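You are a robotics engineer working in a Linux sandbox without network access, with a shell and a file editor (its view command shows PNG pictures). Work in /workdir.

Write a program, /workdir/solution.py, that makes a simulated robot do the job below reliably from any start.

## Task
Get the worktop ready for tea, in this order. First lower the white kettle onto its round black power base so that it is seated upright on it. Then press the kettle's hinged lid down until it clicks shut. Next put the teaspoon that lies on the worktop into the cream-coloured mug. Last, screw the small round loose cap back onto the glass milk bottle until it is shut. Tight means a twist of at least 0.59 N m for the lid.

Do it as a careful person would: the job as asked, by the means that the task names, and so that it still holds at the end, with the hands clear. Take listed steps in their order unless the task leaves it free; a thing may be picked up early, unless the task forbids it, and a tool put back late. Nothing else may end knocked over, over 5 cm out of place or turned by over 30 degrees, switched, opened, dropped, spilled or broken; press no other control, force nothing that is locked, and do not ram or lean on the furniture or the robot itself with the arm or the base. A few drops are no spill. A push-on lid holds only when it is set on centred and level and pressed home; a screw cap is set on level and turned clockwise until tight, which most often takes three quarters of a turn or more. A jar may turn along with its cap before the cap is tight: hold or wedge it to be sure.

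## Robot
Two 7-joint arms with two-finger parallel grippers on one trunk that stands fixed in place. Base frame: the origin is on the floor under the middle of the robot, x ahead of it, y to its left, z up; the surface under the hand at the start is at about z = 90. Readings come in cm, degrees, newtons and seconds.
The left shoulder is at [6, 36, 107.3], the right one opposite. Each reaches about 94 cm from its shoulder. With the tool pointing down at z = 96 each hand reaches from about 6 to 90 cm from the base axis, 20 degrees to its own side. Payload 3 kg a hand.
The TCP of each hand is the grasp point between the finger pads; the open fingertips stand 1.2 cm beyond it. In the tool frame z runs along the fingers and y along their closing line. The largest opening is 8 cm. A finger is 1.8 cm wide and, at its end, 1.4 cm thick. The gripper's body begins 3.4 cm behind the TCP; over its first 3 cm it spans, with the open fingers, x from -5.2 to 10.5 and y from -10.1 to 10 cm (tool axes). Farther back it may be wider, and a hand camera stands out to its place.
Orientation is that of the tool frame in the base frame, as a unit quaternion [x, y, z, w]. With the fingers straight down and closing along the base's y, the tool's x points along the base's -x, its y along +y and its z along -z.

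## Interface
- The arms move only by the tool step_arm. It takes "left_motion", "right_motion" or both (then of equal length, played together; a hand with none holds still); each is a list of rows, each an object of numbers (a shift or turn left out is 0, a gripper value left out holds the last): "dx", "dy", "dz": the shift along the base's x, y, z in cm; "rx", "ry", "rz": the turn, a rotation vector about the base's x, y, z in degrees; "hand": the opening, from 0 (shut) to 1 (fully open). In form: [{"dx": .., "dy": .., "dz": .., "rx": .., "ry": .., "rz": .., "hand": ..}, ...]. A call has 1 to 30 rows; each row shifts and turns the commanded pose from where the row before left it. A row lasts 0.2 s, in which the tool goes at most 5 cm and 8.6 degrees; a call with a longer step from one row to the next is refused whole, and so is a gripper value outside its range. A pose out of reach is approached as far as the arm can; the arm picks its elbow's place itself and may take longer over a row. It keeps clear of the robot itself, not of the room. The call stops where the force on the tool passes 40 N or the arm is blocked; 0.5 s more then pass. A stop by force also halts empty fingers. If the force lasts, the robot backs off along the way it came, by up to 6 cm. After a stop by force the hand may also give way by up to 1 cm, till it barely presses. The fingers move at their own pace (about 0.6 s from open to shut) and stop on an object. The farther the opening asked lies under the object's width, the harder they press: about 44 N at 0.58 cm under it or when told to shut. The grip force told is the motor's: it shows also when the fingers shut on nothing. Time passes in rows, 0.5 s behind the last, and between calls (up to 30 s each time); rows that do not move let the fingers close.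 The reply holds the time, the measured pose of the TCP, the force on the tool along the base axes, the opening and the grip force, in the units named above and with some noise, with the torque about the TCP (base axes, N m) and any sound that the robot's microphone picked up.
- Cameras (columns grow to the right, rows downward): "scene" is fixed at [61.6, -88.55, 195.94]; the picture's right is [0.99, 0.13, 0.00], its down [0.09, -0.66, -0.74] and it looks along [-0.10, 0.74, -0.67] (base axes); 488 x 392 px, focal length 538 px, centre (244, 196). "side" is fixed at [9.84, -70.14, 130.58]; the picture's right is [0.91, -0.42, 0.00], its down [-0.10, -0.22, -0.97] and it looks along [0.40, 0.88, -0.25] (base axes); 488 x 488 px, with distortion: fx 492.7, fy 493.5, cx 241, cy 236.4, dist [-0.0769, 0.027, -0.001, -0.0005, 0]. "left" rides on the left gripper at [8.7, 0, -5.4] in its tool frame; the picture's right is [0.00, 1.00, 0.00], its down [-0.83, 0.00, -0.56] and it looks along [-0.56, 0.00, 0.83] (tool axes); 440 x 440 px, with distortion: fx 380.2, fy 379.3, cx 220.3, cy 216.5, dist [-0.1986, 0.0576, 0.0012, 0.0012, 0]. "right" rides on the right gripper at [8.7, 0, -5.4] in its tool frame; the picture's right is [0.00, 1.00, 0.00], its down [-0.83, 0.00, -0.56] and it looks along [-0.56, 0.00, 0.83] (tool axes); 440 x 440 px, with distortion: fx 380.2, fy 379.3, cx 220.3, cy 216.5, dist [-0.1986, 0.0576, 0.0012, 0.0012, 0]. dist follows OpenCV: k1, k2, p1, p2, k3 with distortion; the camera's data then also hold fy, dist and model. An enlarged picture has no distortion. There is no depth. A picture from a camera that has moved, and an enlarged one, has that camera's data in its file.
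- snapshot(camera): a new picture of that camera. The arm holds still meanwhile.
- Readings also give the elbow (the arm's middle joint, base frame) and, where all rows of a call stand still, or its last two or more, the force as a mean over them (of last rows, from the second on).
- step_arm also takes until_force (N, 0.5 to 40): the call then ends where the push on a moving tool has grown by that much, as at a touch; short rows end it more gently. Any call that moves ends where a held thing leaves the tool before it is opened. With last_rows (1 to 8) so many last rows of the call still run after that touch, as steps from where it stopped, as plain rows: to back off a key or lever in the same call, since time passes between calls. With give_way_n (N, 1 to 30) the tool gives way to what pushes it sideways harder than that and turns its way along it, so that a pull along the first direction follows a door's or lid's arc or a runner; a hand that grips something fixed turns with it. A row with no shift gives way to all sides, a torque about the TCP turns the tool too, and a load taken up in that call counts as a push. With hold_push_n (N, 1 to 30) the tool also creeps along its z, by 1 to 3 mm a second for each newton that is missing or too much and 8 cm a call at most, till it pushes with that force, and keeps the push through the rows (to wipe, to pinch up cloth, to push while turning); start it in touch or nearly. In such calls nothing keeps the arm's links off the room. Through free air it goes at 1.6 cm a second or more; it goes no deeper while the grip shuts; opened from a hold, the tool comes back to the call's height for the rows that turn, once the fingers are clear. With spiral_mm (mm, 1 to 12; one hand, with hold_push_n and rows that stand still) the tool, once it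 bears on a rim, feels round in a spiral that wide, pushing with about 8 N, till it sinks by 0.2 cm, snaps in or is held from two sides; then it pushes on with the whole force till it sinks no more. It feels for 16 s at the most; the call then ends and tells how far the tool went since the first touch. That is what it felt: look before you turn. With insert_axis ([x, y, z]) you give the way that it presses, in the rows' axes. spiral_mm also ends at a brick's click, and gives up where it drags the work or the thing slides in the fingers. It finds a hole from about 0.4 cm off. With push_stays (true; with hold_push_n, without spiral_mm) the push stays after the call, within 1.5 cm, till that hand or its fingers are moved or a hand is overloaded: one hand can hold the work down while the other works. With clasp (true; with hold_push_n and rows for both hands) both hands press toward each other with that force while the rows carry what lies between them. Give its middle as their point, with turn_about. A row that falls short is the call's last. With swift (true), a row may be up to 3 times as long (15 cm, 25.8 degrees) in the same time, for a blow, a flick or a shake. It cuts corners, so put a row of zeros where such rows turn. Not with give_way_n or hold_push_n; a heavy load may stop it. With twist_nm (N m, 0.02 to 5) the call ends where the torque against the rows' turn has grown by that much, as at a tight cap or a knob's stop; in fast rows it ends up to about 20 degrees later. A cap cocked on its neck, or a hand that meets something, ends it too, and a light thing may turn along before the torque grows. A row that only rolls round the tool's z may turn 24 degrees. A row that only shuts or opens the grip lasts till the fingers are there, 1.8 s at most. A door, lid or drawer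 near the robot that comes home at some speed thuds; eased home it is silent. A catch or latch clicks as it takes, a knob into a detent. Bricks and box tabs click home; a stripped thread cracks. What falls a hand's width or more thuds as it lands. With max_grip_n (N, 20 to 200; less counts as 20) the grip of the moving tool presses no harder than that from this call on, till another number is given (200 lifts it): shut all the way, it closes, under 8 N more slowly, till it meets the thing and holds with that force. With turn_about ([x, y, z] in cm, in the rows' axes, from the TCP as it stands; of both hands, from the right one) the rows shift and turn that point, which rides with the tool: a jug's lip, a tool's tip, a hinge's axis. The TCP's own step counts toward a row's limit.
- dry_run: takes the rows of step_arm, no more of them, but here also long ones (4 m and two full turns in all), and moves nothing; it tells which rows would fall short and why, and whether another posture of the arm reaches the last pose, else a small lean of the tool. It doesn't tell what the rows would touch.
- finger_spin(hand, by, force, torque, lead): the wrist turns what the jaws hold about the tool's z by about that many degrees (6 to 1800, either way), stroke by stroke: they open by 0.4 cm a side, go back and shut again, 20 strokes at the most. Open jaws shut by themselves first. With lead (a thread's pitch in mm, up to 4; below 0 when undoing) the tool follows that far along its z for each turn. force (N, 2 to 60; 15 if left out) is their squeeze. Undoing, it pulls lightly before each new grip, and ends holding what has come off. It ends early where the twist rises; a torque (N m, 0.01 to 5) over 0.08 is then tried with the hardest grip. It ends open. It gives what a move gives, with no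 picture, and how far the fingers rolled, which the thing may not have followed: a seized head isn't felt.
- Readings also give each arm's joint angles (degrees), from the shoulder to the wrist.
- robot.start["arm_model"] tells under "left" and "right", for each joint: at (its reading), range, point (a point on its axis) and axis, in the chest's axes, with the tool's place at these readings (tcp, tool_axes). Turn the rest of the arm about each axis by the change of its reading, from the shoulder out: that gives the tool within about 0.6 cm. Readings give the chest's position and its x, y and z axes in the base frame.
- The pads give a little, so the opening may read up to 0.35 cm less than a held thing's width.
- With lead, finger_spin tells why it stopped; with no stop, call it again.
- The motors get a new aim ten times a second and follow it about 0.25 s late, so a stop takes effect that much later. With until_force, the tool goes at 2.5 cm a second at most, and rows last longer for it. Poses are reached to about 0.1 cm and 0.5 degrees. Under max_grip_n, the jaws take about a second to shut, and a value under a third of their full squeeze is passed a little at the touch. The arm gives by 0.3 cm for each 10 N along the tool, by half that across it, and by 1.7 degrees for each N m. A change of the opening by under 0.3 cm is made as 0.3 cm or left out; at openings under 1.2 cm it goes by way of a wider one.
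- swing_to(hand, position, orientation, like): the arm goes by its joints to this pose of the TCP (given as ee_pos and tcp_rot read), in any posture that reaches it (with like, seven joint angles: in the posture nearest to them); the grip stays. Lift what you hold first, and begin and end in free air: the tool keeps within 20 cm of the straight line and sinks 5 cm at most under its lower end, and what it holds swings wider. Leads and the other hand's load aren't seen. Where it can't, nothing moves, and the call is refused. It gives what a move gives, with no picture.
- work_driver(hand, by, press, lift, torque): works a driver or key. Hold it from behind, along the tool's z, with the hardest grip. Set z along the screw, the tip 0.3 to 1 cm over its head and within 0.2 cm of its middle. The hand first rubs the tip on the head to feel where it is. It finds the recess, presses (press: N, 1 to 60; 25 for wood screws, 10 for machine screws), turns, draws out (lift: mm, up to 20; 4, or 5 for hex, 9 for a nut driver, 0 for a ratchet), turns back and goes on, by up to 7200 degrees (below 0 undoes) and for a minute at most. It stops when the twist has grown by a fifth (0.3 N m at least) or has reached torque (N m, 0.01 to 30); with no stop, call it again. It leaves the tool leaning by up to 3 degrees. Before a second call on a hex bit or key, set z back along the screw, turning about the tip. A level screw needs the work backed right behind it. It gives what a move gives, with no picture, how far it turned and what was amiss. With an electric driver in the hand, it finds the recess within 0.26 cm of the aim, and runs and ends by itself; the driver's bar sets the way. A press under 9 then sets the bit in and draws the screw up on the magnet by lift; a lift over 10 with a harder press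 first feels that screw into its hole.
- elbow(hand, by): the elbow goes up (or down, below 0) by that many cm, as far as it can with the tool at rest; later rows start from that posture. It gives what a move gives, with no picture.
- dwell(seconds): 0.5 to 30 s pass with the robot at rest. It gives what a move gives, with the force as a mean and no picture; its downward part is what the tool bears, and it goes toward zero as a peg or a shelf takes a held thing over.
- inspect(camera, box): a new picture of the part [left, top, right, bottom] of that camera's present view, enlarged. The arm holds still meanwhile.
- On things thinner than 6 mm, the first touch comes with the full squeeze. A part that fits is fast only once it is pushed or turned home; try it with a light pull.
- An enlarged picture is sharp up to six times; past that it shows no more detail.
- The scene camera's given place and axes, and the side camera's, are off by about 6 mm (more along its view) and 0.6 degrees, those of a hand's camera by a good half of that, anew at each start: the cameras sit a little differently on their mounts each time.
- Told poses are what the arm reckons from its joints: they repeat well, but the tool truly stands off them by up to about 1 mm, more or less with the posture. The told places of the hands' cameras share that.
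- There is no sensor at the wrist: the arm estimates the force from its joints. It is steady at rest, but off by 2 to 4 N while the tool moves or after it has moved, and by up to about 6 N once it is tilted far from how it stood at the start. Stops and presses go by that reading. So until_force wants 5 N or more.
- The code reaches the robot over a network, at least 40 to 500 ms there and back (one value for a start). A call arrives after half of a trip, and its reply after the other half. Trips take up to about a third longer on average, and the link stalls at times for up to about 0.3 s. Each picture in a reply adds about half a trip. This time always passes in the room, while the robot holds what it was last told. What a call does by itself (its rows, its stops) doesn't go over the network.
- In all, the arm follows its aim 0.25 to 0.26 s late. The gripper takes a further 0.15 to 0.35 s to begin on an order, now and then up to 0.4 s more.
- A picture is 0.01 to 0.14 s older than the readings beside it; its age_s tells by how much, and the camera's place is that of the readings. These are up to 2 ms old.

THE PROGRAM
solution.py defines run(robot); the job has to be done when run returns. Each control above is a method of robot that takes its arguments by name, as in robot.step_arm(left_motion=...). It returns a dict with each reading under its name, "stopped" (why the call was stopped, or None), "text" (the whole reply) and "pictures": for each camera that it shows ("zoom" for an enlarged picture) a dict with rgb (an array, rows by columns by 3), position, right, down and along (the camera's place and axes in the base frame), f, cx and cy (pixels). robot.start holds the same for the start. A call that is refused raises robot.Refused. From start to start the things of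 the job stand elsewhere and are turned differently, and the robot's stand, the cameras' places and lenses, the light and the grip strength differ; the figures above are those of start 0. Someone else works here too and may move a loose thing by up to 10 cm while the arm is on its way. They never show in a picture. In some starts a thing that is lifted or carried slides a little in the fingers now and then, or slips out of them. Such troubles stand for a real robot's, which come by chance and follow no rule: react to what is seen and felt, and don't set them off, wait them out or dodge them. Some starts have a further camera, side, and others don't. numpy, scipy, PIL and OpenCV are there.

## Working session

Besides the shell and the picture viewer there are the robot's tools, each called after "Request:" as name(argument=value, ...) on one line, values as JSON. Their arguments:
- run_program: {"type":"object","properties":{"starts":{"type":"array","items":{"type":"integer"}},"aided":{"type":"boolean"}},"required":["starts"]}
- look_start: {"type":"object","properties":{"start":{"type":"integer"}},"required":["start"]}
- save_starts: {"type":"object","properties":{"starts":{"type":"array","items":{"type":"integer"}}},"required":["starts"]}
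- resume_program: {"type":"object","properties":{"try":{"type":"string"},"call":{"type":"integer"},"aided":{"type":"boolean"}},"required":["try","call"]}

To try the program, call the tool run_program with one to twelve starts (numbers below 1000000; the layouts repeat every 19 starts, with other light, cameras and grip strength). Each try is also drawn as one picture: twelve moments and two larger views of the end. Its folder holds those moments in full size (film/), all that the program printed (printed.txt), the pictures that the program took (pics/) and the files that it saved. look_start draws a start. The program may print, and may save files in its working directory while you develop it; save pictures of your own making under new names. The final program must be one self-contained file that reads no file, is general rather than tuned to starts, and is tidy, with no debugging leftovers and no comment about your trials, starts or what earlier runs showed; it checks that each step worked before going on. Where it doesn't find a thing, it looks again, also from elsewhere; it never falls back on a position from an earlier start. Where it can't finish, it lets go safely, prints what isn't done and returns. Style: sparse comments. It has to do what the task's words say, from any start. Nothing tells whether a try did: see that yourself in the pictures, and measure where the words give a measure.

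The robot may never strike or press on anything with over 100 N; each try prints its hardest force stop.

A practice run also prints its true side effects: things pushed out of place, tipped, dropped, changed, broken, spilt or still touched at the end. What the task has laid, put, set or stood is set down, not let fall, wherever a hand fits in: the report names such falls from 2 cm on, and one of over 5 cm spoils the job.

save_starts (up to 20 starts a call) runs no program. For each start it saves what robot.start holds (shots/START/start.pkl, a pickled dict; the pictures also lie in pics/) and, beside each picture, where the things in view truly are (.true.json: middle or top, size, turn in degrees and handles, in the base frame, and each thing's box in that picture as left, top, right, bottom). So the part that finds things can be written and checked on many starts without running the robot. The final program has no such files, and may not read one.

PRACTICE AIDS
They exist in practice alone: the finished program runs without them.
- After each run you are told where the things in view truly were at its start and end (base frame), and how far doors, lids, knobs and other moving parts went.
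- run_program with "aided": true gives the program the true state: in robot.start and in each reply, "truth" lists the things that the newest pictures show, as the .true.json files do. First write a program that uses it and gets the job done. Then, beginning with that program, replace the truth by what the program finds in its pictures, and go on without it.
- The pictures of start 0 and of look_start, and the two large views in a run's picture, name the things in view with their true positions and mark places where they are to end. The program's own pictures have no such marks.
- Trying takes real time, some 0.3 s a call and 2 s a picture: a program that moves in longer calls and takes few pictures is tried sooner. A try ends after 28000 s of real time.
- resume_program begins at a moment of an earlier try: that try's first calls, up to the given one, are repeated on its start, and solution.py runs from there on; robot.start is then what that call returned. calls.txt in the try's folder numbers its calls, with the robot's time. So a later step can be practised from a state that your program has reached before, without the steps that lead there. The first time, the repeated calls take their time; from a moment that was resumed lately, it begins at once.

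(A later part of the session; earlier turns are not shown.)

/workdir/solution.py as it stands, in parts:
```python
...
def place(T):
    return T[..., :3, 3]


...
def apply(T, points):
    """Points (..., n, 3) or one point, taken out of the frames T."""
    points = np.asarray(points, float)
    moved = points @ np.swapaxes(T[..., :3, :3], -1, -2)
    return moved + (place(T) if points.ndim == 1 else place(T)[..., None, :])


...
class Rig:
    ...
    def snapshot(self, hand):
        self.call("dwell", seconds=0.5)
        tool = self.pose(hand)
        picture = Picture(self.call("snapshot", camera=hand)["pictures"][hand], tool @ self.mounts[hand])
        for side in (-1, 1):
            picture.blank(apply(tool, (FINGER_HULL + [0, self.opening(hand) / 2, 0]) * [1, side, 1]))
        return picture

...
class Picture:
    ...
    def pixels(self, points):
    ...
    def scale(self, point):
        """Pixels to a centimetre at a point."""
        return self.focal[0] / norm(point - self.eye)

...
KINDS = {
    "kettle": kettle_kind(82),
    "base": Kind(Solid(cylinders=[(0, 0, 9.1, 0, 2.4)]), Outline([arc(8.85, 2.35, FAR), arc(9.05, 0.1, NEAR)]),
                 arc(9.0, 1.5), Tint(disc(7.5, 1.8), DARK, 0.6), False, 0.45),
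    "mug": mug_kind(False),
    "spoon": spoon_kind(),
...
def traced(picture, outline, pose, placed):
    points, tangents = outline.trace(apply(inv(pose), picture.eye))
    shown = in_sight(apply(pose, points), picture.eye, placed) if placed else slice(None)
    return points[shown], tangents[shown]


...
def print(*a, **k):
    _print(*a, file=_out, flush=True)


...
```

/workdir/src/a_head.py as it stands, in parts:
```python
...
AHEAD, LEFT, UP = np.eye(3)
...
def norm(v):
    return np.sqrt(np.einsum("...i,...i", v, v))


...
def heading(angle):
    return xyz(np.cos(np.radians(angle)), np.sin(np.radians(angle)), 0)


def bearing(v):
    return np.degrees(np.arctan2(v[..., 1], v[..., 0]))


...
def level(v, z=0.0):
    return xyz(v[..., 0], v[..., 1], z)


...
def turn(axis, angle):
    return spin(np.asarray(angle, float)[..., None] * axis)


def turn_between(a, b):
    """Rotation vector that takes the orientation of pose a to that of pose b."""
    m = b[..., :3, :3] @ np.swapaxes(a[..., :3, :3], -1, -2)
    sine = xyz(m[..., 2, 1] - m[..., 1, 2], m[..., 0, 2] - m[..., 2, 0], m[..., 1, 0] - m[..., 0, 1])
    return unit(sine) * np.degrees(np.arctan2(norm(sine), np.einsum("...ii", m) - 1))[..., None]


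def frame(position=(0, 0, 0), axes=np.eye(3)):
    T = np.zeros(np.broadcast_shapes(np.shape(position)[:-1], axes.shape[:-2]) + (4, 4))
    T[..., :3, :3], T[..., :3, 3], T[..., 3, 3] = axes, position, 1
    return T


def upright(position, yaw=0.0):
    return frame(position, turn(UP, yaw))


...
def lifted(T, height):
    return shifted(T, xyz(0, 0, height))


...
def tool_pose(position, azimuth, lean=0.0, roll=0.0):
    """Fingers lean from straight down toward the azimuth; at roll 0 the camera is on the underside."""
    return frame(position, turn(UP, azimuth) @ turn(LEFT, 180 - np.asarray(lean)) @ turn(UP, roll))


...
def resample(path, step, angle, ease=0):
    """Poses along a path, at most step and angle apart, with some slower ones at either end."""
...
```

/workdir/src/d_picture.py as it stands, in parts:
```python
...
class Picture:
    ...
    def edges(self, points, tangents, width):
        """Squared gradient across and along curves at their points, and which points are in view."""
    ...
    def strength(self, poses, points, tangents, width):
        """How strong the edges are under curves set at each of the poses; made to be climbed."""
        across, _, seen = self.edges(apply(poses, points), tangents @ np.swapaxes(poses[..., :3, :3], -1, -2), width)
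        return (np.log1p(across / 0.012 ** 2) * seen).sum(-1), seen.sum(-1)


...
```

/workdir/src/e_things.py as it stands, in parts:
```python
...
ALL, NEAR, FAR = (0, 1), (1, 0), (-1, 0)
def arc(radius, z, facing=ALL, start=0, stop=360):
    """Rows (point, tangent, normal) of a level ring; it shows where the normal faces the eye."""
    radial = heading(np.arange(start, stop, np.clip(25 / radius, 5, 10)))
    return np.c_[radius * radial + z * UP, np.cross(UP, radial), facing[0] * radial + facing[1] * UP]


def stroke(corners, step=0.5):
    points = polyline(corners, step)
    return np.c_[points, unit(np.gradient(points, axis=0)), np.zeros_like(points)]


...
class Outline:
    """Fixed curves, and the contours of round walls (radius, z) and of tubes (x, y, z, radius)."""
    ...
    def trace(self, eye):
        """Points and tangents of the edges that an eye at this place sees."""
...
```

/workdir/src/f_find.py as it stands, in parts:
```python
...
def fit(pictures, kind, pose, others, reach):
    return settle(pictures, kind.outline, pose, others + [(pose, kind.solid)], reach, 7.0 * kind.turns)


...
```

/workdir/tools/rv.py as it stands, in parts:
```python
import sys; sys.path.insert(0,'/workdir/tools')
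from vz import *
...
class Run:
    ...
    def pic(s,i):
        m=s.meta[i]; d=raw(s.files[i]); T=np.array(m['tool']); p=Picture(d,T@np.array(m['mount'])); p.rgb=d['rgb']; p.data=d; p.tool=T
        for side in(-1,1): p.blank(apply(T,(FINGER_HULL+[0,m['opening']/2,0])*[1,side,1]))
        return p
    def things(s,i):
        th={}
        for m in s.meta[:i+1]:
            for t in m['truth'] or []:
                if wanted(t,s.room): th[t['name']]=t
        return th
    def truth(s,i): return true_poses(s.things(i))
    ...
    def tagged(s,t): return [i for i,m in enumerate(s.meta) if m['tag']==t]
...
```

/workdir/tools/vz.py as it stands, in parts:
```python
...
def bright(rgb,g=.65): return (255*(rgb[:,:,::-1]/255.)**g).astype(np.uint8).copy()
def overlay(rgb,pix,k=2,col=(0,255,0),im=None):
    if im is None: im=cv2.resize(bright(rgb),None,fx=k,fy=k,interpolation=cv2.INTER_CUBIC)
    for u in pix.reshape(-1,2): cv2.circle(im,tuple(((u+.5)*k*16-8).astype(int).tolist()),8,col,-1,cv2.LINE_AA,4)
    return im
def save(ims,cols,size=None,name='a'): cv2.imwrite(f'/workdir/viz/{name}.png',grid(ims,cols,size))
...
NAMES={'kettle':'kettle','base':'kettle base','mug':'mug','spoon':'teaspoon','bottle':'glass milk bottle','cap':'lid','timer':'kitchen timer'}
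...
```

View /workdir/viz/a.png

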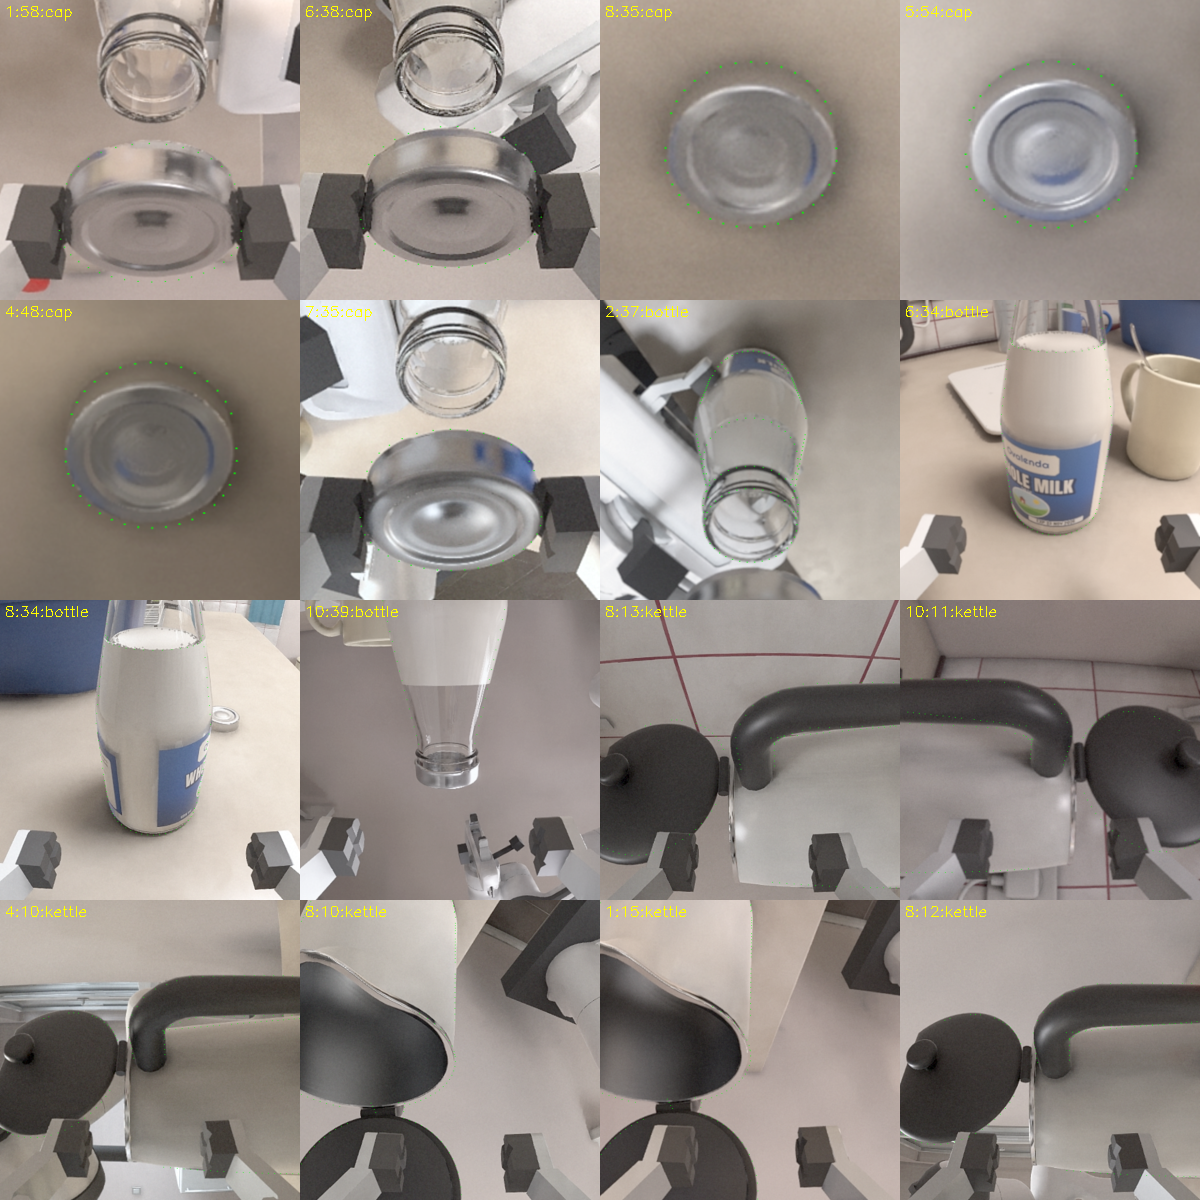

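```bash
cd /workdir; grep -E "grip left|set_down" runs/018_start7/log.txt | head -3; cat src/a_head.py > solution.py; cat >> solution.py <<'E'

np.set_printoptions(precision=2, suppress=True, linewidth=200)
def run(robot):
    def rep(r, tag):
        k = [t for t in r['truth'] if t['name'] == 'kettle'][0]
        b = [t for t in r['truth'] if t['name'] == 'kettle base'][0]
        c = np.array(k['centre']) - 3.1 * heading(k['yaw'])
        print(tag, r['left_ee_pos'], 'off', c[:2] - np.array(b.get('top', b.get('centre')))[:2], k['foot_top_z'][0], k.get('yaw'), k.get('tilt'), 'w', r['left_gripper_width'], 'F', r['left_force'], 'M', r['left_wrist_torque'], r.get('heard'), b.get('top', b.get('centre')))
    r = robot.start
    rep(r, 'start')
    home = np.array(r['left_ee_pos'])
    def go(p, **k):
        nonlocal r
        d = p - np.array(r['left_ee_pos']); n = int(np.abs(d).max() / (0.2 if k else 0.5)) + 1
        r = robot.step_arm(left_motion=[dict(zip(('dx', 'dy', 'dz'), (d / n).tolist()))] * n, **k)
    for o in ((0, 0), (0.4, 0), (0.7, 0), (1.0, 0), (1.4, 0), (0, 0.6), (0, 1.0), (0, -1.0), (-0.6, 0), (-1.0, 0), (-1.5, 0), (-2.5, 0)):
        go(home + [*o, 0])
        go(home + [*o, -3.1], until_force=13)
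        rep(r, str(o))
        go(home + [*o, 0])
E
```

```text
[ 74.9 #35 p10] grip left 2.59 45.1 [ 44.77  21.91 107.98]
[ 91.8 #39 p10] set_down left -0.19 [0.3, 0.5, 0.9] [-0.02, 0.5, 0.11] 2.59
[100.6 #44 p11] grip left 0.0 33.3 [ 86.49  36.21 109.3 ]
```

Request:
resume_program(try="018_start7", call=38, aided=true)

```text
start 7: the program ran to its end; ended at 173 s after 36 calls; force stops 0; side effects: kettle is still touched; picture: runs/020_start7/film.png
truly, at the start (base frame, cm): kettle middle [50.7, 22.4, 99.8], turned -176.0 degrees; kettle base top [98.9, 45.3, 91.7], turned -55.0 degrees; kettle lid middle [48.5, 22.1, 115.6], turned to 81.8 degrees (shut 0.0, open 82.0); teaspoon middle [61.8, -24.2, 90.7], turned -166.0 degrees; mug middle [49.9, -2.9, 94.7], turned -38.0 degrees; glass milk bottle middle [74.6, -8.1, 99.4], turned 72.0 degrees; lid middle [60.0, -17.0, 90.6], turned -90.0 degrees
truly, at the end (base frame, cm): kettle middle [93.2, 44.7, 103.5], turned -167.0 degrees; kettle base top [98.9, 45.3, 91.7], turned -55.0 degrees; kettle lid middle [91.0, 44.1, 119.3], turned to 81.9 degrees (shut 0.0, open 82.0); teaspoon middle [61.8, -24.2, 90.7], turned -166.0 degrees; mug middle [49.9, -2.9, 94.7], turned -38.0 degrees; glass milk bottle middle [74.6, -8.1, 99.4], turned 72.0 degrees; kettle switch middle [88.8, 53.6, 96.0], turned to 0.0 degrees (shut 0.0, open 14.0); dial middle [74.0, 48.0, 94.8], turned to 0.0 degrees (shut 0.0, open 355.0); kettle base middle [98.9, 45.3, 91.1], turned -35.0 degrees; kitchen timer middle [74.0, 48.0, 91.7], turned -75.0 degrees; kettle base cord middle [111.2, 34.3, 93.7]; kettle base plug middle [113.8, 21.0, 107.0], turned -90.0 degrees; kitchen scale middle [80.5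, 15.0, 90.9], turned -90.0 degrees; kitchen scale tare button middle [71.9, 9.5, 91.9], slid to -0.0 (shut 0.0, open 0.2)
truly, parts that move: kettle lid turns from 0 (shut) to 82 (open) degrees: 81.8 at the start, 81.7 to 81.9 on the way, 81.9 at the end; kettle switch turns from 0 (shut) to 14 (open) degrees: 0 at the start, 0 to 0 on the way, 0 at the end; dial turns from 0 (shut) to 355 (open) degrees: 0 at the start, 0 to 0 on the way, 0 at the end; kitchen scale tare button slides from 0 (shut) to 2 (open) mm: -0 at the start, -0 to -0 on the way, -0 at the end; left crockery cupboard door turns from 0 (shut) to 108 (open) degrees: 0 at the start, 0 to 0 on the way, 0 at the end
start [89.93, 43.36, 111.73] off [-0.37 -0.16] 93.4 -168.0 1 w 2.59 F [-1.0, 0.7, -6.8] M [-0.05, 0.6, 0.05] None [98.9, 45.3, 91.7]
(0, 0) [89.91, 43.37, 109.49] off [-0.27 -0.16] 91.6 -168.0 0 w 2.59 F [-0.2, -0.4, -0.6] M [-0.07, 0.14, 0.25] None [98.9, 45.3, 91.7]
(0.4, 0) [90.38, 43.35, 109.5] off [ 0.23 -0.16] 91.6 -168.0 0 w 2.59 F [-1.6, 0.0, -0.5] M [-0.1, 0.06, 0.06] None [98.9, 45.3, 91.7]
(0.7, 0) [90.61, 43.34, 109.49] off [ 0.43 -0.16] 91.6 -168.0 0 w 2.59 F [0.4, 0.0, 0.5] M [-0.16, 0.2, 0.22] None [98.9, 45.3, 91.7]
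(1.0, 0) [90.95, 43.28, 109.76] off [ 0.73 -0.16] 91.6 -168.0 1 w 2.59 F [-2.8, -0.5, -2.0] M [-0.2, 0.61, 0.34] None [98.9, 45.3, 91.7]
(1.4, 0) [91.2, 43.32, 109.99] off [ 0.93 -0.16] 91.8 -168.0 1 w 2.59 F [-3.3, -1.1, -1.8] M [-0.16, 0.5, 0.2] None [98.9, 45.3, 91.7]
(0, 0.6) [89.96, 43.94, 109.47] off [-0.17  0.44] 91.6 -168.0 0 w 2.59 F [-1.7, 0.7, 0.0] M [-0.08, 0.3, 0.06] None [98.9, 45.3, 91.7]
(0, 1.0) [89.94, 44.02, 109.5] off [-0.16  0.49] 91.6 -169.0 0 w 2.59 F [-1.9, -4.5, 7.1] M [-0.23, 0.24, 0.06] None [98.9, 45.3, 91.7]
(0, -1.0) [89.89, 42.71, 109.49] off [-0.18 -0.6 ] 91.5 -167.0 0 w 2.59 F [-1.6, 0.8, -0.3] M [-0.39, 0.6, 0.14] None [98.9, 45.3, 91.7]
(-0.6, 0) [89.26, 43.44, 109.44] off [-0.78  0.2 ] 91.4 -167.0 1 w 2.59 F [-1.5, -0.2, 1.2] M [-0.37, 0.64, 0.08] None [98.9, 45.3, 91.7]
(-1.0, 0) [89.03, 43.44, 109.4] off [-0.88  0.2 ] 91.4 -167.0 2 w 2.59 F [2.5, 0.3, -1.3] M [-0.18, 0.21, 0.33] None [98.9, 45.3, 91.7]
(-1.5, 0) [88.42, 43.35, 110.16] off [-1.68  0.1 ] 92.2 -167.0 1 w 2.59 F [0.1, -0.5, 1.4] M [-0.38, 0.73, 0.4] None [98.9, 45.3, 91.7]
(-2.5, 0) [87.35, 43.32, 110.17] off [-2.78 -0.  ] 92.2 -167.0 1 w 2.59 F [-1.2, -0.2, -0.8] M [-0.35, 0.58, 0.18] None [98.9, 45.3, 91.7]
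```

```bash
cd /workdir; cp old/sol_018.py solution.py; grep -h "find base" runs/018_start*/log.txt | cut -c1-90 | tr '\n' ';' | sed -e 's/\[ *[0-9.]* #[0-9]* //g; s/find base//g; s/yaw -*0.0//g'; cat > /tmp/v3.py <<'E'
import sys; sys.path.insert(0,'/workdir/tools')
from rv import *
ims=[]
for s in (1,2,3,4,5,7,8,10):
    R=Run(18,s); i=R.tagged('locate base')[0]; p=R.pic(i); T=R.truth(i)['base']
    k=KINDS['base']; im=cv2.resize(bright(p.rgb,.45),None,fx=2,fy=2); pts,_=traced(p,k.outline,T,[]); overlay(None,p.pixels(apply(T,pts)),2,im=im); c=p.pixels(place(T))*2
    r=int(np.clip(p.scale(place(T))*2*11,60,440)); c=np.clip(c,r,880-r).astype(int)
    im=cv2.resize(im[c[1]-r:c[1]+r,c[0]-r:c[0]+r],(320,320),interpolation=cv2.INTER_AREA); cv2.putText(im,str(s),(4,16),0,0.5,(0,255,255),1); ims.append(im)
save(ims,4)
E
python3 /tmp/v3.py
```

```text
p7]  0.63 err [-0.1  0.3  0. ]  tilt None;p12]  0.59 err [-0.24  0.17  0.  ]  tilt None;p13]  0.43 err [ 0.25 -0.22  0.  ]  tilt 0;p7]  0.60 err [ 0.87  0.01 -0.4 ]  tilt None;p8]  0.36 err [0.15 0.02 0.5 ]  tilt 3;p7]  0.59 err [0.19 0.13 0.  ]  tilt None;p8]  0.38 err [ 0.23 -0.05  0.  ]  tilt 0;p7]  0.69 err [0.37 0.29 0.  ]  tilt None;p8]  0.61 err [-0.08 -0.25  0.  ]  tilt 0;p7]  0.67 err [-0.21  0.03  0.  ]  tilt None;p8]  0.39 err [0.03 0.1  0.  ]  tilt 0;p7]  0.49 err [0.28 0.81 0.  ]  tilt None;p8]  0.40 err [-0.23  0.12  0.  ]  tilt 0;p7]  0.72 err [-0.03  0.    0.  ]  tilt None;p8]  0.46 err [0.05 0.07 0.  ]  tilt 0;p7]  0.74 err [0.18 0.08 0.  ]  tilt None;p8]  0.46 err [ 0.1  -0.08  0.  ]  tilt 0;p7]  0.65 err [-0.11 -0.   -0.3 ]  tilt None;p8]  0.46 err [0.52 0.13 0.5 ]  tilt 3;p7]  0.71 err [-0.18  0.    0.  ]  tilt None;p8]  0.52 err [0.13 0.07 0.  ]  tilt 0;
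```

View /workdir/viz/a.png

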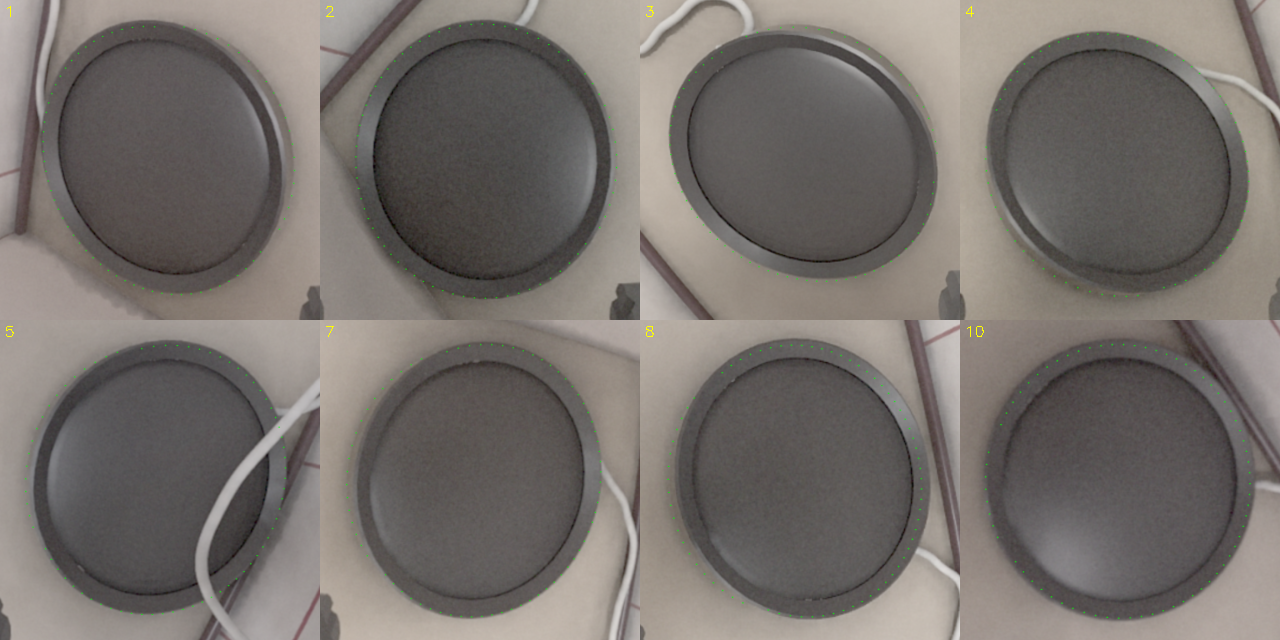

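```bash
cd /workdir; cat > tools/data.py <<'E'
import sys; sys.path.insert(0,'/workdir/tools')
from rv import *
def closeups(name,runs,tags=('locate ','confirm '),tilt=1):
    for r,s in runs:
        R=Run(r,s)
        for i,m in enumerate(R.meta):
            if m['tag'] in [t+name for t in tags]:
                th=R.things(i); T=R.truth(i).get(name)
                if T is None or (th[NAMES[name]].get('tilt') or 0)>tilt: continue
                p=R.pic(i)
                if norm(p.eye-place(T))>70: continue
                p.id=(s,i+1,m['tag'][:4]); p.th=th; p.R=R; p.i=i
                yield p,T
R18=[(18,s) for s in range(1,11)]
E
cat > /tmp/v4.py <<'E'
from data import *
def scan(name,rr,zz,step,ppc,sel=lambda p,T:True):
    r,z=np.meshgrid(np.arange(*rr,step),np.arange(zz[1],zz[0],-step)); acc=np.zeros((2,)+r.shape); n=np.zeros((2,)+r.shape)+1e-6
    for p,T in closeups(name,R18):
        if not sel(p,T): continue
        b=bearing(apply(inv(T),p.eye))
        for k,off in enumerate((0,180)):
            for a in b+off+np.arange(-80,81,10):
                P=apply(T,level(r[...,None]*heading(a),z)); t=np.broadcast_to(T[:3,:3]@heading(a+90),P.shape)
                ac,al,seen=p.edges(P,t,0.04*p.scale(place(T)))
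                acc[k]+=np.log1p(np.maximum(ac-al,0)/0.012**2)*seen; n[k]+=seen
    out=[]
    for k in (0,1):
        v=acc[k]/n[k]; im=cv2.applyColorMap((255*v/v.max()).astype(np.uint8),cv2.COLORMAP_INFERNO); im=cv2.resize(im,None,fx=ppc*step,fy=ppc*step,interpolation=cv2.INTER_NEAREST)
        pk=np.argwhere((v==ndimage.maximum_filter(v,7))&(v>0.55*v.max())); pk=sorted(pk.tolist(),key=lambda q:-v[tuple(q)])[:7]
        print(name,['near','far'][k],' '.join('(%.2f,%.2f):%.2f'%(r[tuple(q)],z[tuple(q)],v[tuple(q)]) for q in pk))
        cv2.putText(im,f'{name} {["near","far"][k]} r{rr} z{zz}',(2,12),0,0.35,(255,255,255),1); out.append(cv2.resize(im,(280,280)))
    return out
ims=scan('base',(6.5,10),(-0.5,3),0.05,80)+scan('cap',(0.5,3),(-0.5,2),0.025,80)+scan('mug',(2.5,5),(8,10.5),0.025,80)+scan('bottle',(0.8,3.3),(16.5,19.5),0.03,100,lambda p,T:p.R.truth(p.i).get('cap',np.eye(4))[2,3]>110 or p.R.truth(p.i).get('cap',np.eye(4))[2,3]<95)
ims+=scan('kettle',(4.5,7.5),(18,21),0.05,80,lambda p,T:p.th['kettle lid']['now']>60)+scan('kettle',(4.5,7.5),(18,21),0.05,80,lambda p,T:p.th['kettle lid']['now']<60)
save(ims,4)
E
cd tools; python3 /tmp/v4.py 2>&1 || PYTHONPATH=/workdir/tools python3 /tmp/v4.py
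```

```text
Traceback (most recent call last):
  File "/tmp/v4.py", line 1, in <module>
    from data import *
ModuleNotFoundError: No module named 'data'Traceback (most recent call last):
  File "/tmp/v4.py", line 1, in <module>
    from data import *
  File "/workdir/tools/data.py", line 2, in <module>
    from rv import *
  File "/workdir/tools/rv.py", line 2, in <module>
    from vz import *
  File "/workdir/tools/vz.py", line 2, in <module>
    from core import *
  File "/workdir/tools/core.py", line 3, in <module>
    exec(compile(open(_f).read(),_f,'exec'),globals())
    ~~~~^^^^^^^^^^^^^^^^^^^^^^^^^^^^^^^^^^^^^^^^^^^^^^
  File "/workdir/src/a_head.py", line 10, in <module>
    import cv2
ModuleNotFoundError: No module named 'cv2'
```

View /workdir/viz/a.png

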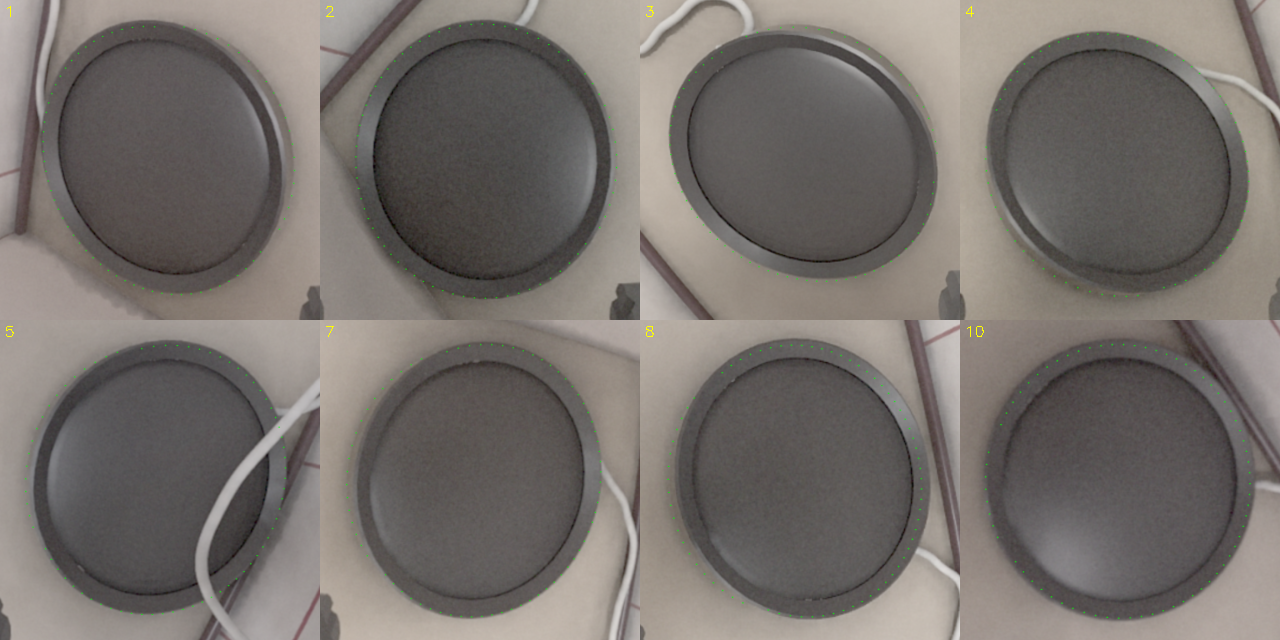

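```bash
cd /workdir; sed -i '1i import sys; sys.path.insert(0,"/workdir/tools")' /tmp/v4.py; python3 /tmp/v4.py
```

```text
base near (8.90,2.55):2.65 (9.05,1.95):2.55 (7.95,1.40):2.51 (7.85,0.85):2.37 (8.80,1.85):2.30 (8.80,0.90):1.90 (8.45,0.05):1.89
base far (7.70,1.85):4.52 (9.35,1.80):3.04 (8.95,2.25):3.04 (9.20,2.00):3.04 (8.75,2.55):3.02
cap near (2.10,1.15):2.82 (1.53,0.65):2.30 (1.55,1.00):2.29 (1.78,-0.37):2.25 (1.68,1.28):2.19 (1.78,0.35):2.18 (2.08,-0.07):2.13
cap far (1.65,1.05):2.91 (1.28,1.30):2.72 (2.05,0.83):2.24 (2.03,0.95):2.20 (1.98,1.13):2.12 (0.90,1.10):1.75
mug near (3.85,9.55):3.38 (3.55,8.70):3.37 (3.60,9.02):3.37 (3.57,8.85):3.37 (3.77,9.72):3.36 (3.80,9.85):3.36
mug far (3.80,8.97):2.94 (3.90,8.72):2.92 (3.95,8.57):2.92 (4.12,8.82):2.78 (3.72,9.47):2.76
bottle near (1.85,17.22):4.52 (1.73,18.45):3.76 (1.79,18.69):3.73 (1.58,18.09):3.59 (0.86,16.65):2.60
bottle far (1.79,18.78):3.08 (1.31,19.32):2.61 (1.64,17.70):2.04
kettle near (5.75,19.55):2.62 (5.80,19.30):2.58 (6.10,19.50):2.54 (6.05,20.30):1.84 (5.70,20.50):1.83 (6.05,18.15):1.44 (6.25,18.25):1.44
kettle far (5.45,20.25):2.89 (5.45,19.75):2.87 (5.95,18.25):1.80 (7.45,20.25):1.60
kettle near (5.80,20.10):4.23 (5.75,19.50):4.12 (5.65,18.35):3.47
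kettle far (5.65,20.45):3.27 (6.20,19.40):3.14 (6.55,18.75):3.01
```

View /workdir/viz/a.png

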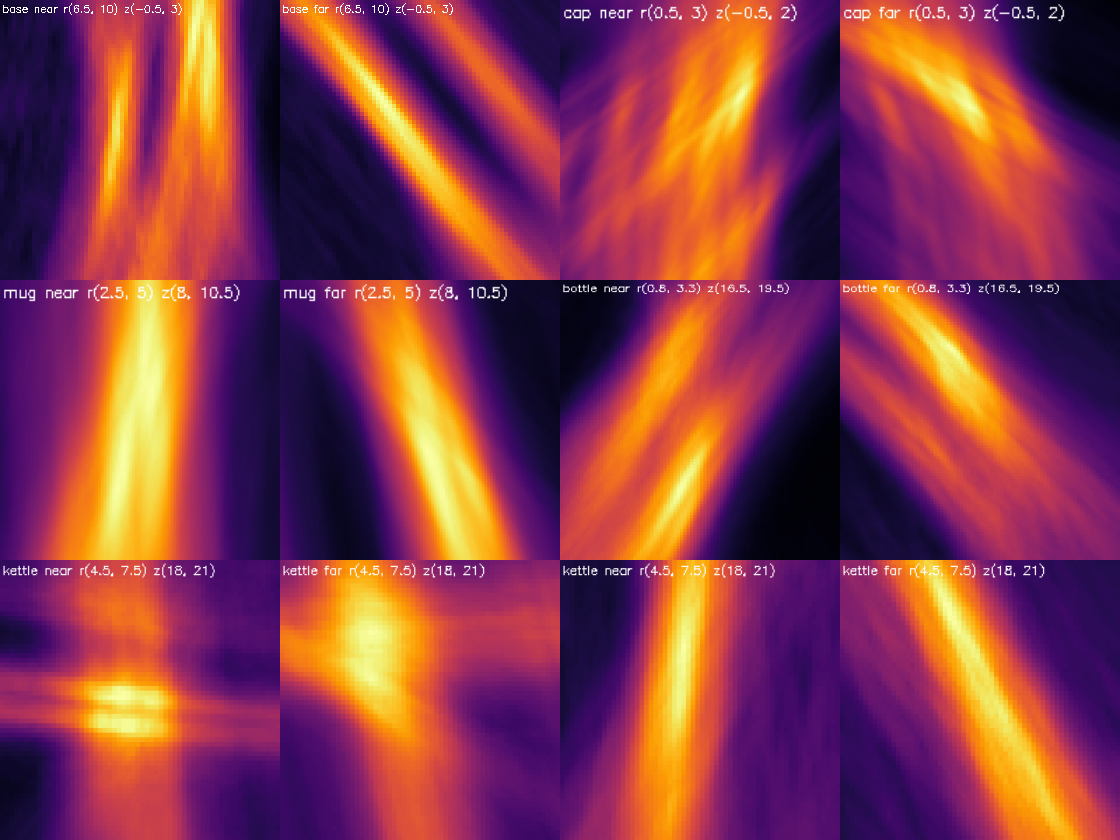

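```bash
cd /workdir; cat > /tmp/v5.py <<'E'
import sys; sys.path.insert(0,"/workdir/tools")
from data import *
def climb(make,x,D,steps=(0.2,0.1,0.05),w=0.08):
    x=np.array(x,float)
    def f(x):
        o=make(x); tot=cnt=0
        for p,T in D:
            pts,tan=o.trace(apply(inv(T),p.eye))
            a,b=p.strength(T,pts,tan,w*p.scale(apply(T,pts.mean(0)))); tot+=a; cnt+=b
        return tot/cnt
    best=f0=f(x)
    for st in steps:
        for rep in range(3):
            ch=False
            for i in range(len(x)):
                for d in(st,-st):
                    y=x.copy(); y[i]+=d; v=f(y)
                    if v>best+1e-3: best,x,ch=v,y,True; break
            if not ch: break
    print('%.2f -> %.2f'%(f0,best),x); return x
K=list(closeups('kettle',R18)); Ko=[(p,T) for p,T in K if p.th['kettle lid']['now']>60]; print(len(K),len(Ko))
none=np.zeros((0,9))
def handle(x): return Outline([none],[],[np.c_[x[0:14:2],np.zeros(7),x[1:14:2],np.full(7,x[14])]])
climb(handle,[7.4,17.9,9.8,18.1,11.4,17.3,12.3,15.5,12.8,7,11.5,4.6,9,3.9,1.15],K)
def brim(x):
    lid=frame((x[0],0,x[1]),turn(LEFT,82))@frame((-6.1,0,0)); b=arc(x[2],0,(0,0),20,340)
    return Outline([np.c_[apply(lid,b[:,:3]),b[:,3:6]@lid[:3,:3].T,b[:,6:]]])
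climb(brim,[6.1,19.9,5.9],Ko)
climb(lambda x:Outline([none],[[(x[0],2),(x[1],8),(x[2],14),(x[3],18.5)]]),[7.7,7.1,6.55,6.1],K)
climb(lambda x:Outline([arc(x[0],x[1],(1,0.09))]),[7.8,1.3],K); climb(lambda x:Outline([arc(x[0],x[1],(1,0.09))]),[7.8,0],K)
S=list(closeups('spoon',R18))
def spoon(x):
    half=np.c_[[x[22],-6.3,-3,0,1.9,2.6,3.4,4.4,5.5,6.5,x[23]],x[:11],x[11:22]]
    return Outline([stroke(half*[1,s,1],0.35) for s in(-1,1)])
h=np.array([(-7.0, 0.25, 0.2), (-6.3, 0.48, 0.2), (-3, 0.38, 0.55), (0, 0.25, 1.05), (1.9, 0.25, 1.3), (2.6, 0.75, 1.2),(3.4, 1.25, 1.1), (4.4, 1.45, 1.0), (5.5, 1.25, 1.0), (6.5, 0.7, 1.0), (7.0, 0.0, 1.0)])
climb(spoon,np.r_[h[:,1],h[:,2],-7,7],S,(0.1,0.05),0.05)
for p,T in S: q=fit([p],KINDS['spoon'],T,[],0.8); print(p.id,place(inv(T)@q)[:2],end=' ')
B=list(closeups('bottle',R18)); print()
climb(lambda x:Outline([none],[[(x[0],1),(x[1],6),(x[2],8.5),(x[3],10.5),(x[4],13),(x[5],16.5)]]),[3.6,3.6,3.5,3.1,2.6,1.85],B,(0.1,0.05))
climb(lambda x:Outline([arc(x[0],x[1])]),[2.5,13],B,(0.1,0.05)); climb(lambda x:Outline([arc(x[0],x[1],NEAR)]),[3.5,0.2],B,(0.1,0.05))
M=list(closeups('mug',R18))
climb(lambda x:Outline([none],[],[np.c_[x[0:10:2],np.zeros(5),x[1:10:2],np.full(5,x[10])]]),[4.2,8,6,8.1,7.1,6.8,7,4.8,4.2,2.3,.55],M,(0.2,0.1,0.05))
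E
python3 /tmp/v5.py
```

```text
46 39
2.69 -> 2.86 [ 7.9  17.9   9.5  18.1  11.55 17.3  12.35 15.7  12.55  7.6  11.2   4.8   9.2   4.1   1.15]
3.16 -> 3.40 [ 6.25 19.9   5.9 ]
3.16 -> 3.24 [7.75 7.15 6.55 6.1 ]
3.92 -> 4.08 [7.9  1.95]
3.63 -> 3.92 [7.85 1.05]
2.65 -> 3.30 [ 0.05  0.38  0.23  0.15  0.05  0.35  1.15  1.45  1.35  0.9   0.2   0.    0.3   0.65  1.05  1.2   0.95  0.9   0.8   0.9   1.1   0.9  -6.9   6.9 ]
(1, 26, 'loca') [0.25 0.07] (1, 27, 'conf') [ 0.27 -0.  ] (2, 21, 'loca') [0.11 0.02] (2, 22, 'conf') [0.85 0.2 ] (3, 21, 'loca') [ 0.08 -0.12] (3, 22, 'conf') [0.3  0.05] (4, 19, 'loca') [0.27 0.07] (4, 20, 'conf') [0.47 0.02] (5, 21, 'loca') [ 0.33 -0.04] (5, 22, 'conf') [ 0.3  -0.02] (5, 30, 'loca') [0.3  0.05] (5, 31, 'conf') [ 0.28 -0.03] (6, 21, 'loca') [0.38 0.05] (6, 22, 'conf') [ 0.35 -0.05] (7, 19, 'loca') [0.23 0.03] (7, 20, 'conf') [0.37 0.  ] (8, 21, 'loca') [0.15 0.13] (8, 22, 'conf') [ 0.32 -0.03] (9, 19, 'loca') [ 0.22 -0.07] (9, 20, 'conf') [0.2  0.05] (10, 19, 'loca') [0.08 0.02] (10, 20, 'conf') [0.25 0.  ] 
2.75 -> 2.98 [3.6  3.6  3.65 3.25 2.65 1.9 ]
2.27 -> 2.37 [ 2.6 13. ]
3.10 -> 3.12 [3.5  0.15]
1.29 -> 1.64 [4.6  7.7  5.55 7.8  6.6  7.   7.   4.4  4.4  1.9  0.75]/tmp/v5.py:9: RuntimeWarning: Mean of empty slice.
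  a,b=p.strength(T,pts,tan,w*p.scale(apply(T,pts.mean(0)))); tot+=a; cnt+=b
numpy/_core/_methods.py:136: RuntimeWarning: invalid value encountered in divide
  ret = um.true_divide(
```

```bash
cd /workdir; cat src/a_head.py > solution.py; cat >> solution.py <<'E'

np.set_printoptions(precision=2, suppress=True, linewidth=200)
def run(robot):
    def get(r, n): return [t for t in r['truth'] if t['name'] == n][0]
    def rep(r, tag):
        k = get(r, 'kettle')
        print(tag, r['left_ee_pos'], k['foot_top_z'][0], k.get('yaw'), k.get('tilt'), 'lid', get(r, 'kettle lid')['now'], 'w', r['left_gripper_width'], 'M', r['left_wrist_torque'], r.get('heard'))
    r = robot.step_arm(left_motion=[{'dz': 0.5}] * 8)
    rep(r, 'start')
    axis = -heading(get(r, 'kettle')['yaw'] + 90)
    for i in range(12):
        r = robot.step_arm(left_motion=[dict(zip(('rx', 'ry', 'rz'), (0.5 * axis).tolist()))] * 4)
        rep(r, 2 * i + 2)
E
grep -n "" runs/018_start7/calls.txt | sed -n 35,52p | tr '\n' ' '
```

```text
35:35 74.9 s step_arm 36:36 77.7 s step_arm 37:37 82.6 s step_arm 38:38 87.8 s step_arm 39:39 91.8 s step_arm 40:40 94.1 s step_arm 41:41 96.8 s step_arm 42:42 98.1 s dwell 43:43 98.5 s snapshot 44:44 100.6 s step_arm 45:45 102.5 s swing_to 46:46 104.4 s swing_to 47:47 108.8 s step_arm 48:48 111.5 s swing_to 49:49 115.5 s step_arm 50:50 116.7 s step_arm 51:51 118.7 s swing_to 52:52 120.0 s dwell 
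```

Request:
resume_program(try="018_start7", call=36, aided=true)

```text
start 7: the program ran to its end; ended at 100 s after 13 calls; force stops 0; side effects: kettle is still touched; picture: runs/021_start7/film.png
truly, at the start (base frame, cm): kettle middle [50.7, 22.4, 99.8], turned -176.0 degrees; kettle base top [98.9, 45.3, 91.7], turned -55.0 degrees; kettle lid middle [48.5, 22.1, 115.6], turned to 81.8 degrees (shut 0.0, open 82.0); teaspoon middle [61.8, -24.2, 90.7], turned -166.0 degrees; mug middle [49.9, -2.9, 94.7], turned -38.0 degrees; glass milk bottle middle [74.6, -8.1, 99.4], turned 72.0 degrees; lid middle [60.0, -17.0, 90.6], turned -90.0 degrees
truly, at the end (base frame, cm): kettle middle [46.7, 22.1, 106.0], turned -175.0 degrees; kettle base top [98.9, 45.3, 91.7], turned -55.0 degrees; kettle lid middle [51.6, 22.4, 121.2], turned to 81.4 degrees (shut 0.0, open 82.0); teaspoon middle [61.8, -24.2, 90.7], turned -166.0 degrees; mug middle [49.9, -2.9, 94.7], turned -38.0 degrees; glass milk bottle middle [74.6, -8.1, 99.4], turned 72.0 degrees; kettle switch middle [40.5, 31.3, 100.2], turned to -0.0 degrees (shut 0.0, open 14.0); kitchen scale tare button middle [71.9, 9.5, 91.9], slid to -0.0 (shut 0.0, open 0.2); kitchen scale middle [80.5, 15.0, 90.9], turned -90.0 degrees; dial middle [74.0, 48.0, 94.8], turned to 0.0 degrees (shut 0.0, open 355.0)
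truly, parts that move: kettle lid turns from 0 (shut) to 82 (open) degrees: 81.8 at the start, 81.4 to 81.8 on the way, 81.4 at the end; kettle switch turns from 0 (shut) to 14 (open) degrees: 0 at the start, 0 to 0 on the way, -0 at the end; dial turns from 0 (shut) to 355 (open) degrees: 0 at the start, 0 to 0 on the way, 0 at the end; kitchen scale tare button slides from 0 (shut) to 2 (open) mm: -0 at the start, -0 to -0 on the way, -0 at the end; left crockery cupboard door turns from 0 (shut) to 108 (open) degrees: 0 at the start, 0 to 0 on the way, 0 at the end
start [44.87, 21.99, 115.75] 97.3 -176.0 2 lid 81.8 w 2.59 M [0.11, 0.44, 0.12] None
2 [44.89, 21.98, 115.8] 96.9 -176.0 4 lid 81.8 w 2.59 M [0.14, 0.47, 0.2] None
4 [44.88, 21.96, 115.74] 96.3 -176.0 5 lid 81.8 w 2.59 M [0.08, 0.67, 0.28] None
6 [44.88, 21.97, 115.82] 95.8 -176.0 7 lid 81.8 w 2.59 M [0.06, 0.49, 0.24] None
8 [44.83, 21.94, 115.81] 95.3 -176.0 10 lid 81.7 w 2.59 M [0.05, 0.52, 0.25] None
10 [44.86, 21.92, 115.83] 94.9 -176.0 11 lid 81.7 w 2.59 M [0.12, 0.35, 0.23] None
12 [44.85, 21.99, 115.79] 94.4 -176.0 13 lid 81.7 w 2.59 M [-0.16, 0.55, 0.25] None
14 [44.88, 21.95, 115.84] 94.1 -176.0 15 lid 81.6 w 2.59 M [0.1, 0.33, 0.18] None
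16 [44.83, 22.0, 115.75] 93.6 -176.0 17 lid 81.6 w 2.59 M [0.02, 0.35, 0.26] None
18 [44.84, 21.93, 115.77] 93.2 -176.0 20 lid 81.5 w 2.59 M [-0.08, 0.36, 0.35] None
20 [44.82, 21.97, 115.78] 92.9 -175.0 21 lid 81.5 w 2.59 M [0.09, 0.23, 0.13] None
22 [44.86, 21.95, 115.81] 92.7 -176.0 24 lid 81.5 w 2.59 M [0.18, 0.21, 0.04] None
24 [44.87, 21.94, 115.82] 92.4 -175.0 26 lid 81.4 w 2.59 M [0.09, -0.03, 0.05] None
```

```bash
cd /workdir; cat src/a_head.py > solution.py; cat >> solution.py <<'E'

np.set_printoptions(precision=2, suppress=True, linewidth=200)
def run(robot):
    r = robot.start
    def get(n): return [t for t in r['truth'] if t['name'] == n][0]
    def pose(): return frame(r['left_ee_pos'], Rotation.from_quat(r['left_tcp_rot']).as_matrix())
    def rep(tag):
        k = get('kettle')
        print(tag, r['left_ee_pos'], k['centre'], k.get('tilt'), 'lid', get('kettle lid')['now'], 'w', r['left_gripper_width'], 'F', r['left_force'], r.get('heard'), (r.get('stopped') or '')[:40])
    def go(T, step=1.0, hand=None, **k):
        nonlocal r
        p = np.concatenate([pose()[None], resample(np.array([pose(), T]), step, 6)])
        rows = [dict(zip(("dx", "dy", "dz", "rx", "ry", "rz"), row)) for row in np.c_[np.diff(place(p), axis=0), turn_between(p[:-1], p[1:])].tolist()]
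        if hand is not None: rows[0]['hand'] = hand; rows += [{}] * 3
        r = robot.step_arm(left_motion=rows, **k)
    k = get('kettle'); K = upright(level(np.array(k['centre']) - 3.1 * heading(k['yaw']), 91.6), k['yaw'])
    print(get('kettle lid')); rep('start')
    z = pose()[:3, 2]; opts = tool_pose(apply(K, [-1.3, 0, 21.9]), bearing(z), np.degrees(np.arccos(-z[2])), np.array([0, 180]))
    T = opts[np.argmin(norm(turn_between(pose(), opts)))]; print(z, norm(turn_between(pose(), opts)))
    go(lifted(T, 6), hand=0.6); rep('above'); robot.snapshot(camera='left')
    go(T, 0.5, until_force=8); rep('at'); robot.snapshot(camera='left')
    go(pose(), hand=0, max_grip_n=20); rep('grip')
    H = K @ frame((6.25, 0, 19.9)); T = pose()
    for a in (1, 2, 3, 4, 6, 8, 12, 20):
        go(frame(place(H @ frame((0, 0, 0), turn(LEFT, a)) @ inv(H) @ T), T[:3, :3]), 0.2); rep(a)
    go(pose(), hand=0.6); rep('open'); r = robot.dwell(seconds=1); rep('wait')
E
```

```text
(no output)
```

Request:
resume_program(try="018_start7", call=50, aided=true)

```text
start 7: the program ran to its end; ended at 139 s after 15 calls; force stops 0; side effects: none; picture: runs/022_start7/film.png
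truly, at the start (base frame, cm): kettle middle [50.7, 22.4, 99.8], turned -176.0 degrees; kettle base top [98.9, 45.3, 91.7], turned -55.0 degrees; kettle lid middle [48.5, 22.1, 115.6], turned to 81.8 degrees (shut 0.0, open 82.0); teaspoon middle [61.8, -24.2, 90.7], turned -166.0 degrees; mug middle [49.9, -2.9, 94.7], turned -38.0 degrees; glass milk bottle middle [74.6, -8.1, 99.4], turned 72.0 degrees; lid middle [60.0, -17.0, 90.6], turned -90.0 degrees
truly, at the end (base frame, cm): kettle middle [95.8, 44.6, 101.4], turned -168.0 degrees; kettle base top [98.9, 45.3, 91.7], turned -55.0 degrees; kettle lid middle [98.6, 45.1, 111.5], turned to -0.0 degrees (shut 0.0, open 82.0); teaspoon middle [61.8, -24.2, 90.7], turned -166.0 degrees; mug middle [49.9, -2.9, 94.7], turned -38.0 degrees; glass milk bottle middle [74.6, -8.1, 99.4], turned 72.0 degrees; kettle base middle [98.9, 45.3, 91.1], turned -35.0 degrees; kettle base plug middle [113.8, 21.0, 107.0], turned -90.0 degrees; kettle base cord middle [111.2, 34.3, 93.7]; dial middle [74.0, 48.0, 94.8], turned to 0.0 degrees (shut 0.0, open 355.0); kitchen timer middle [74.0, 48.0, 91.7], turned -75.0 degrees; tea box middle [105.0, 32.0, 154.9], turned -87.0 degrees; glass storage jar middle [105.0, 46.0, 159.2], turned -90.0 degrees; kitchen scale middle [80.5, 15.0, 90.9], turned -90.0 degrees
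truly, parts that move: kettle lid turns from 0 (shut) to 82 (open) degrees: 81.8 at the start, -0 to 81.8 on the way, -0 at the end; dial turns from 0 (shut) to 355 (open) degrees: 0 at the start, 0 to 0 on the way, 0 at the end; kitchen scale tare button slides from 0 (shut) to 2 (open) mm: -0 at the start, -0 to -0 on the way, -0 at the end
{'name': 'kettle lid', 'centre': [98.6, 45.1, 111.5], 'handles': [[100.2, 45.5, 113.8]], 'moves': 'turns', 'axis': [0.21, -0.98, 0.0], 'pivot': [92.9, 44.0, 111.5], 'now': -0.0, 'shut_open': [0.0, 82.0]}
start [97.02, 40.85, 117.25] [95.8, 44.6, 101.4] 0 lid -0.0 w 0.0 F [1.2, -0.6, -0.1] None 
[ 0.77  0.55 -0.33] [167.19  12.81]
above [98.1, 42.46, 117.99] [95.8, 44.6, 101.4] 0 lid -0.0 w 4.79 F [0.4, 0.0, 0.8] None 
at [98.34, 43.22, 116.9] [95.8, 44.6, 101.4] 0 lid -0.0 w 4.79 F [0.3, 0.1, -0.2] None 
grip [98.33, 43.18, 116.89] [95.8, 44.6, 101.4] 0 lid -0.0 w 0.0 F [-0.1, 0.0, -0.3] None 
1 [98.18, 43.25, 116.93] [95.8, 44.6, 101.4] 0 lid -0.0 w 0.0 F [-0.5, -0.3, -0.3] None 
2 [98.14, 43.12, 117.1] [95.8, 44.6, 101.4] 0 lid -0.0 w 0.0 F [-1.4, -0.8, 0.8] None 
3 [98.03, 43.09, 117.23] [95.8, 44.6, 101.4] 0 lid -0.0 w 0.0 F [-1.5, -0.4, 2.4] None 
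4 [97.97, 43.15, 117.18] [95.8, 44.6, 101.4] 0 lid -0.0 w 0.0 F [0.0, -1.3, -0.3] None 
6 [97.76, 43.01, 117.45] [95.8, 44.6, 101.4] 0 lid -0.0 w 0.0 F [-0.8, -0.4, 0.4] None 
8 [97.51, 43.02, 117.58] [95.8, 44.6, 101.4] 0 lid -0.0 w 0.0 F [-0.7, 0.5, -0.2] None 
12 [97.12, 42.96, 117.86] [95.8, 44.6, 101.4] 0 lid -0.0 w 0.0 F [-0.5, 0.2, -1.1] None 
20 [96.16, 42.68, 118.37] [95.8, 44.6, 101.4] 0 lid -0.0 w 0.0 F [0.9, -0.6, -0.4] None 
open [96.16, 42.69, 118.38] [95.8, 44.6, 101.4] 0 lid -0.0 w 4.83 F [1.0, -0.6, -0.5] None 
wait [96.16, 42.69, 118.37] [95.8, 44.6, 101.4] 0 lid -0.0 w 4.83 F [0.8, -0.5, -0.4] None
```

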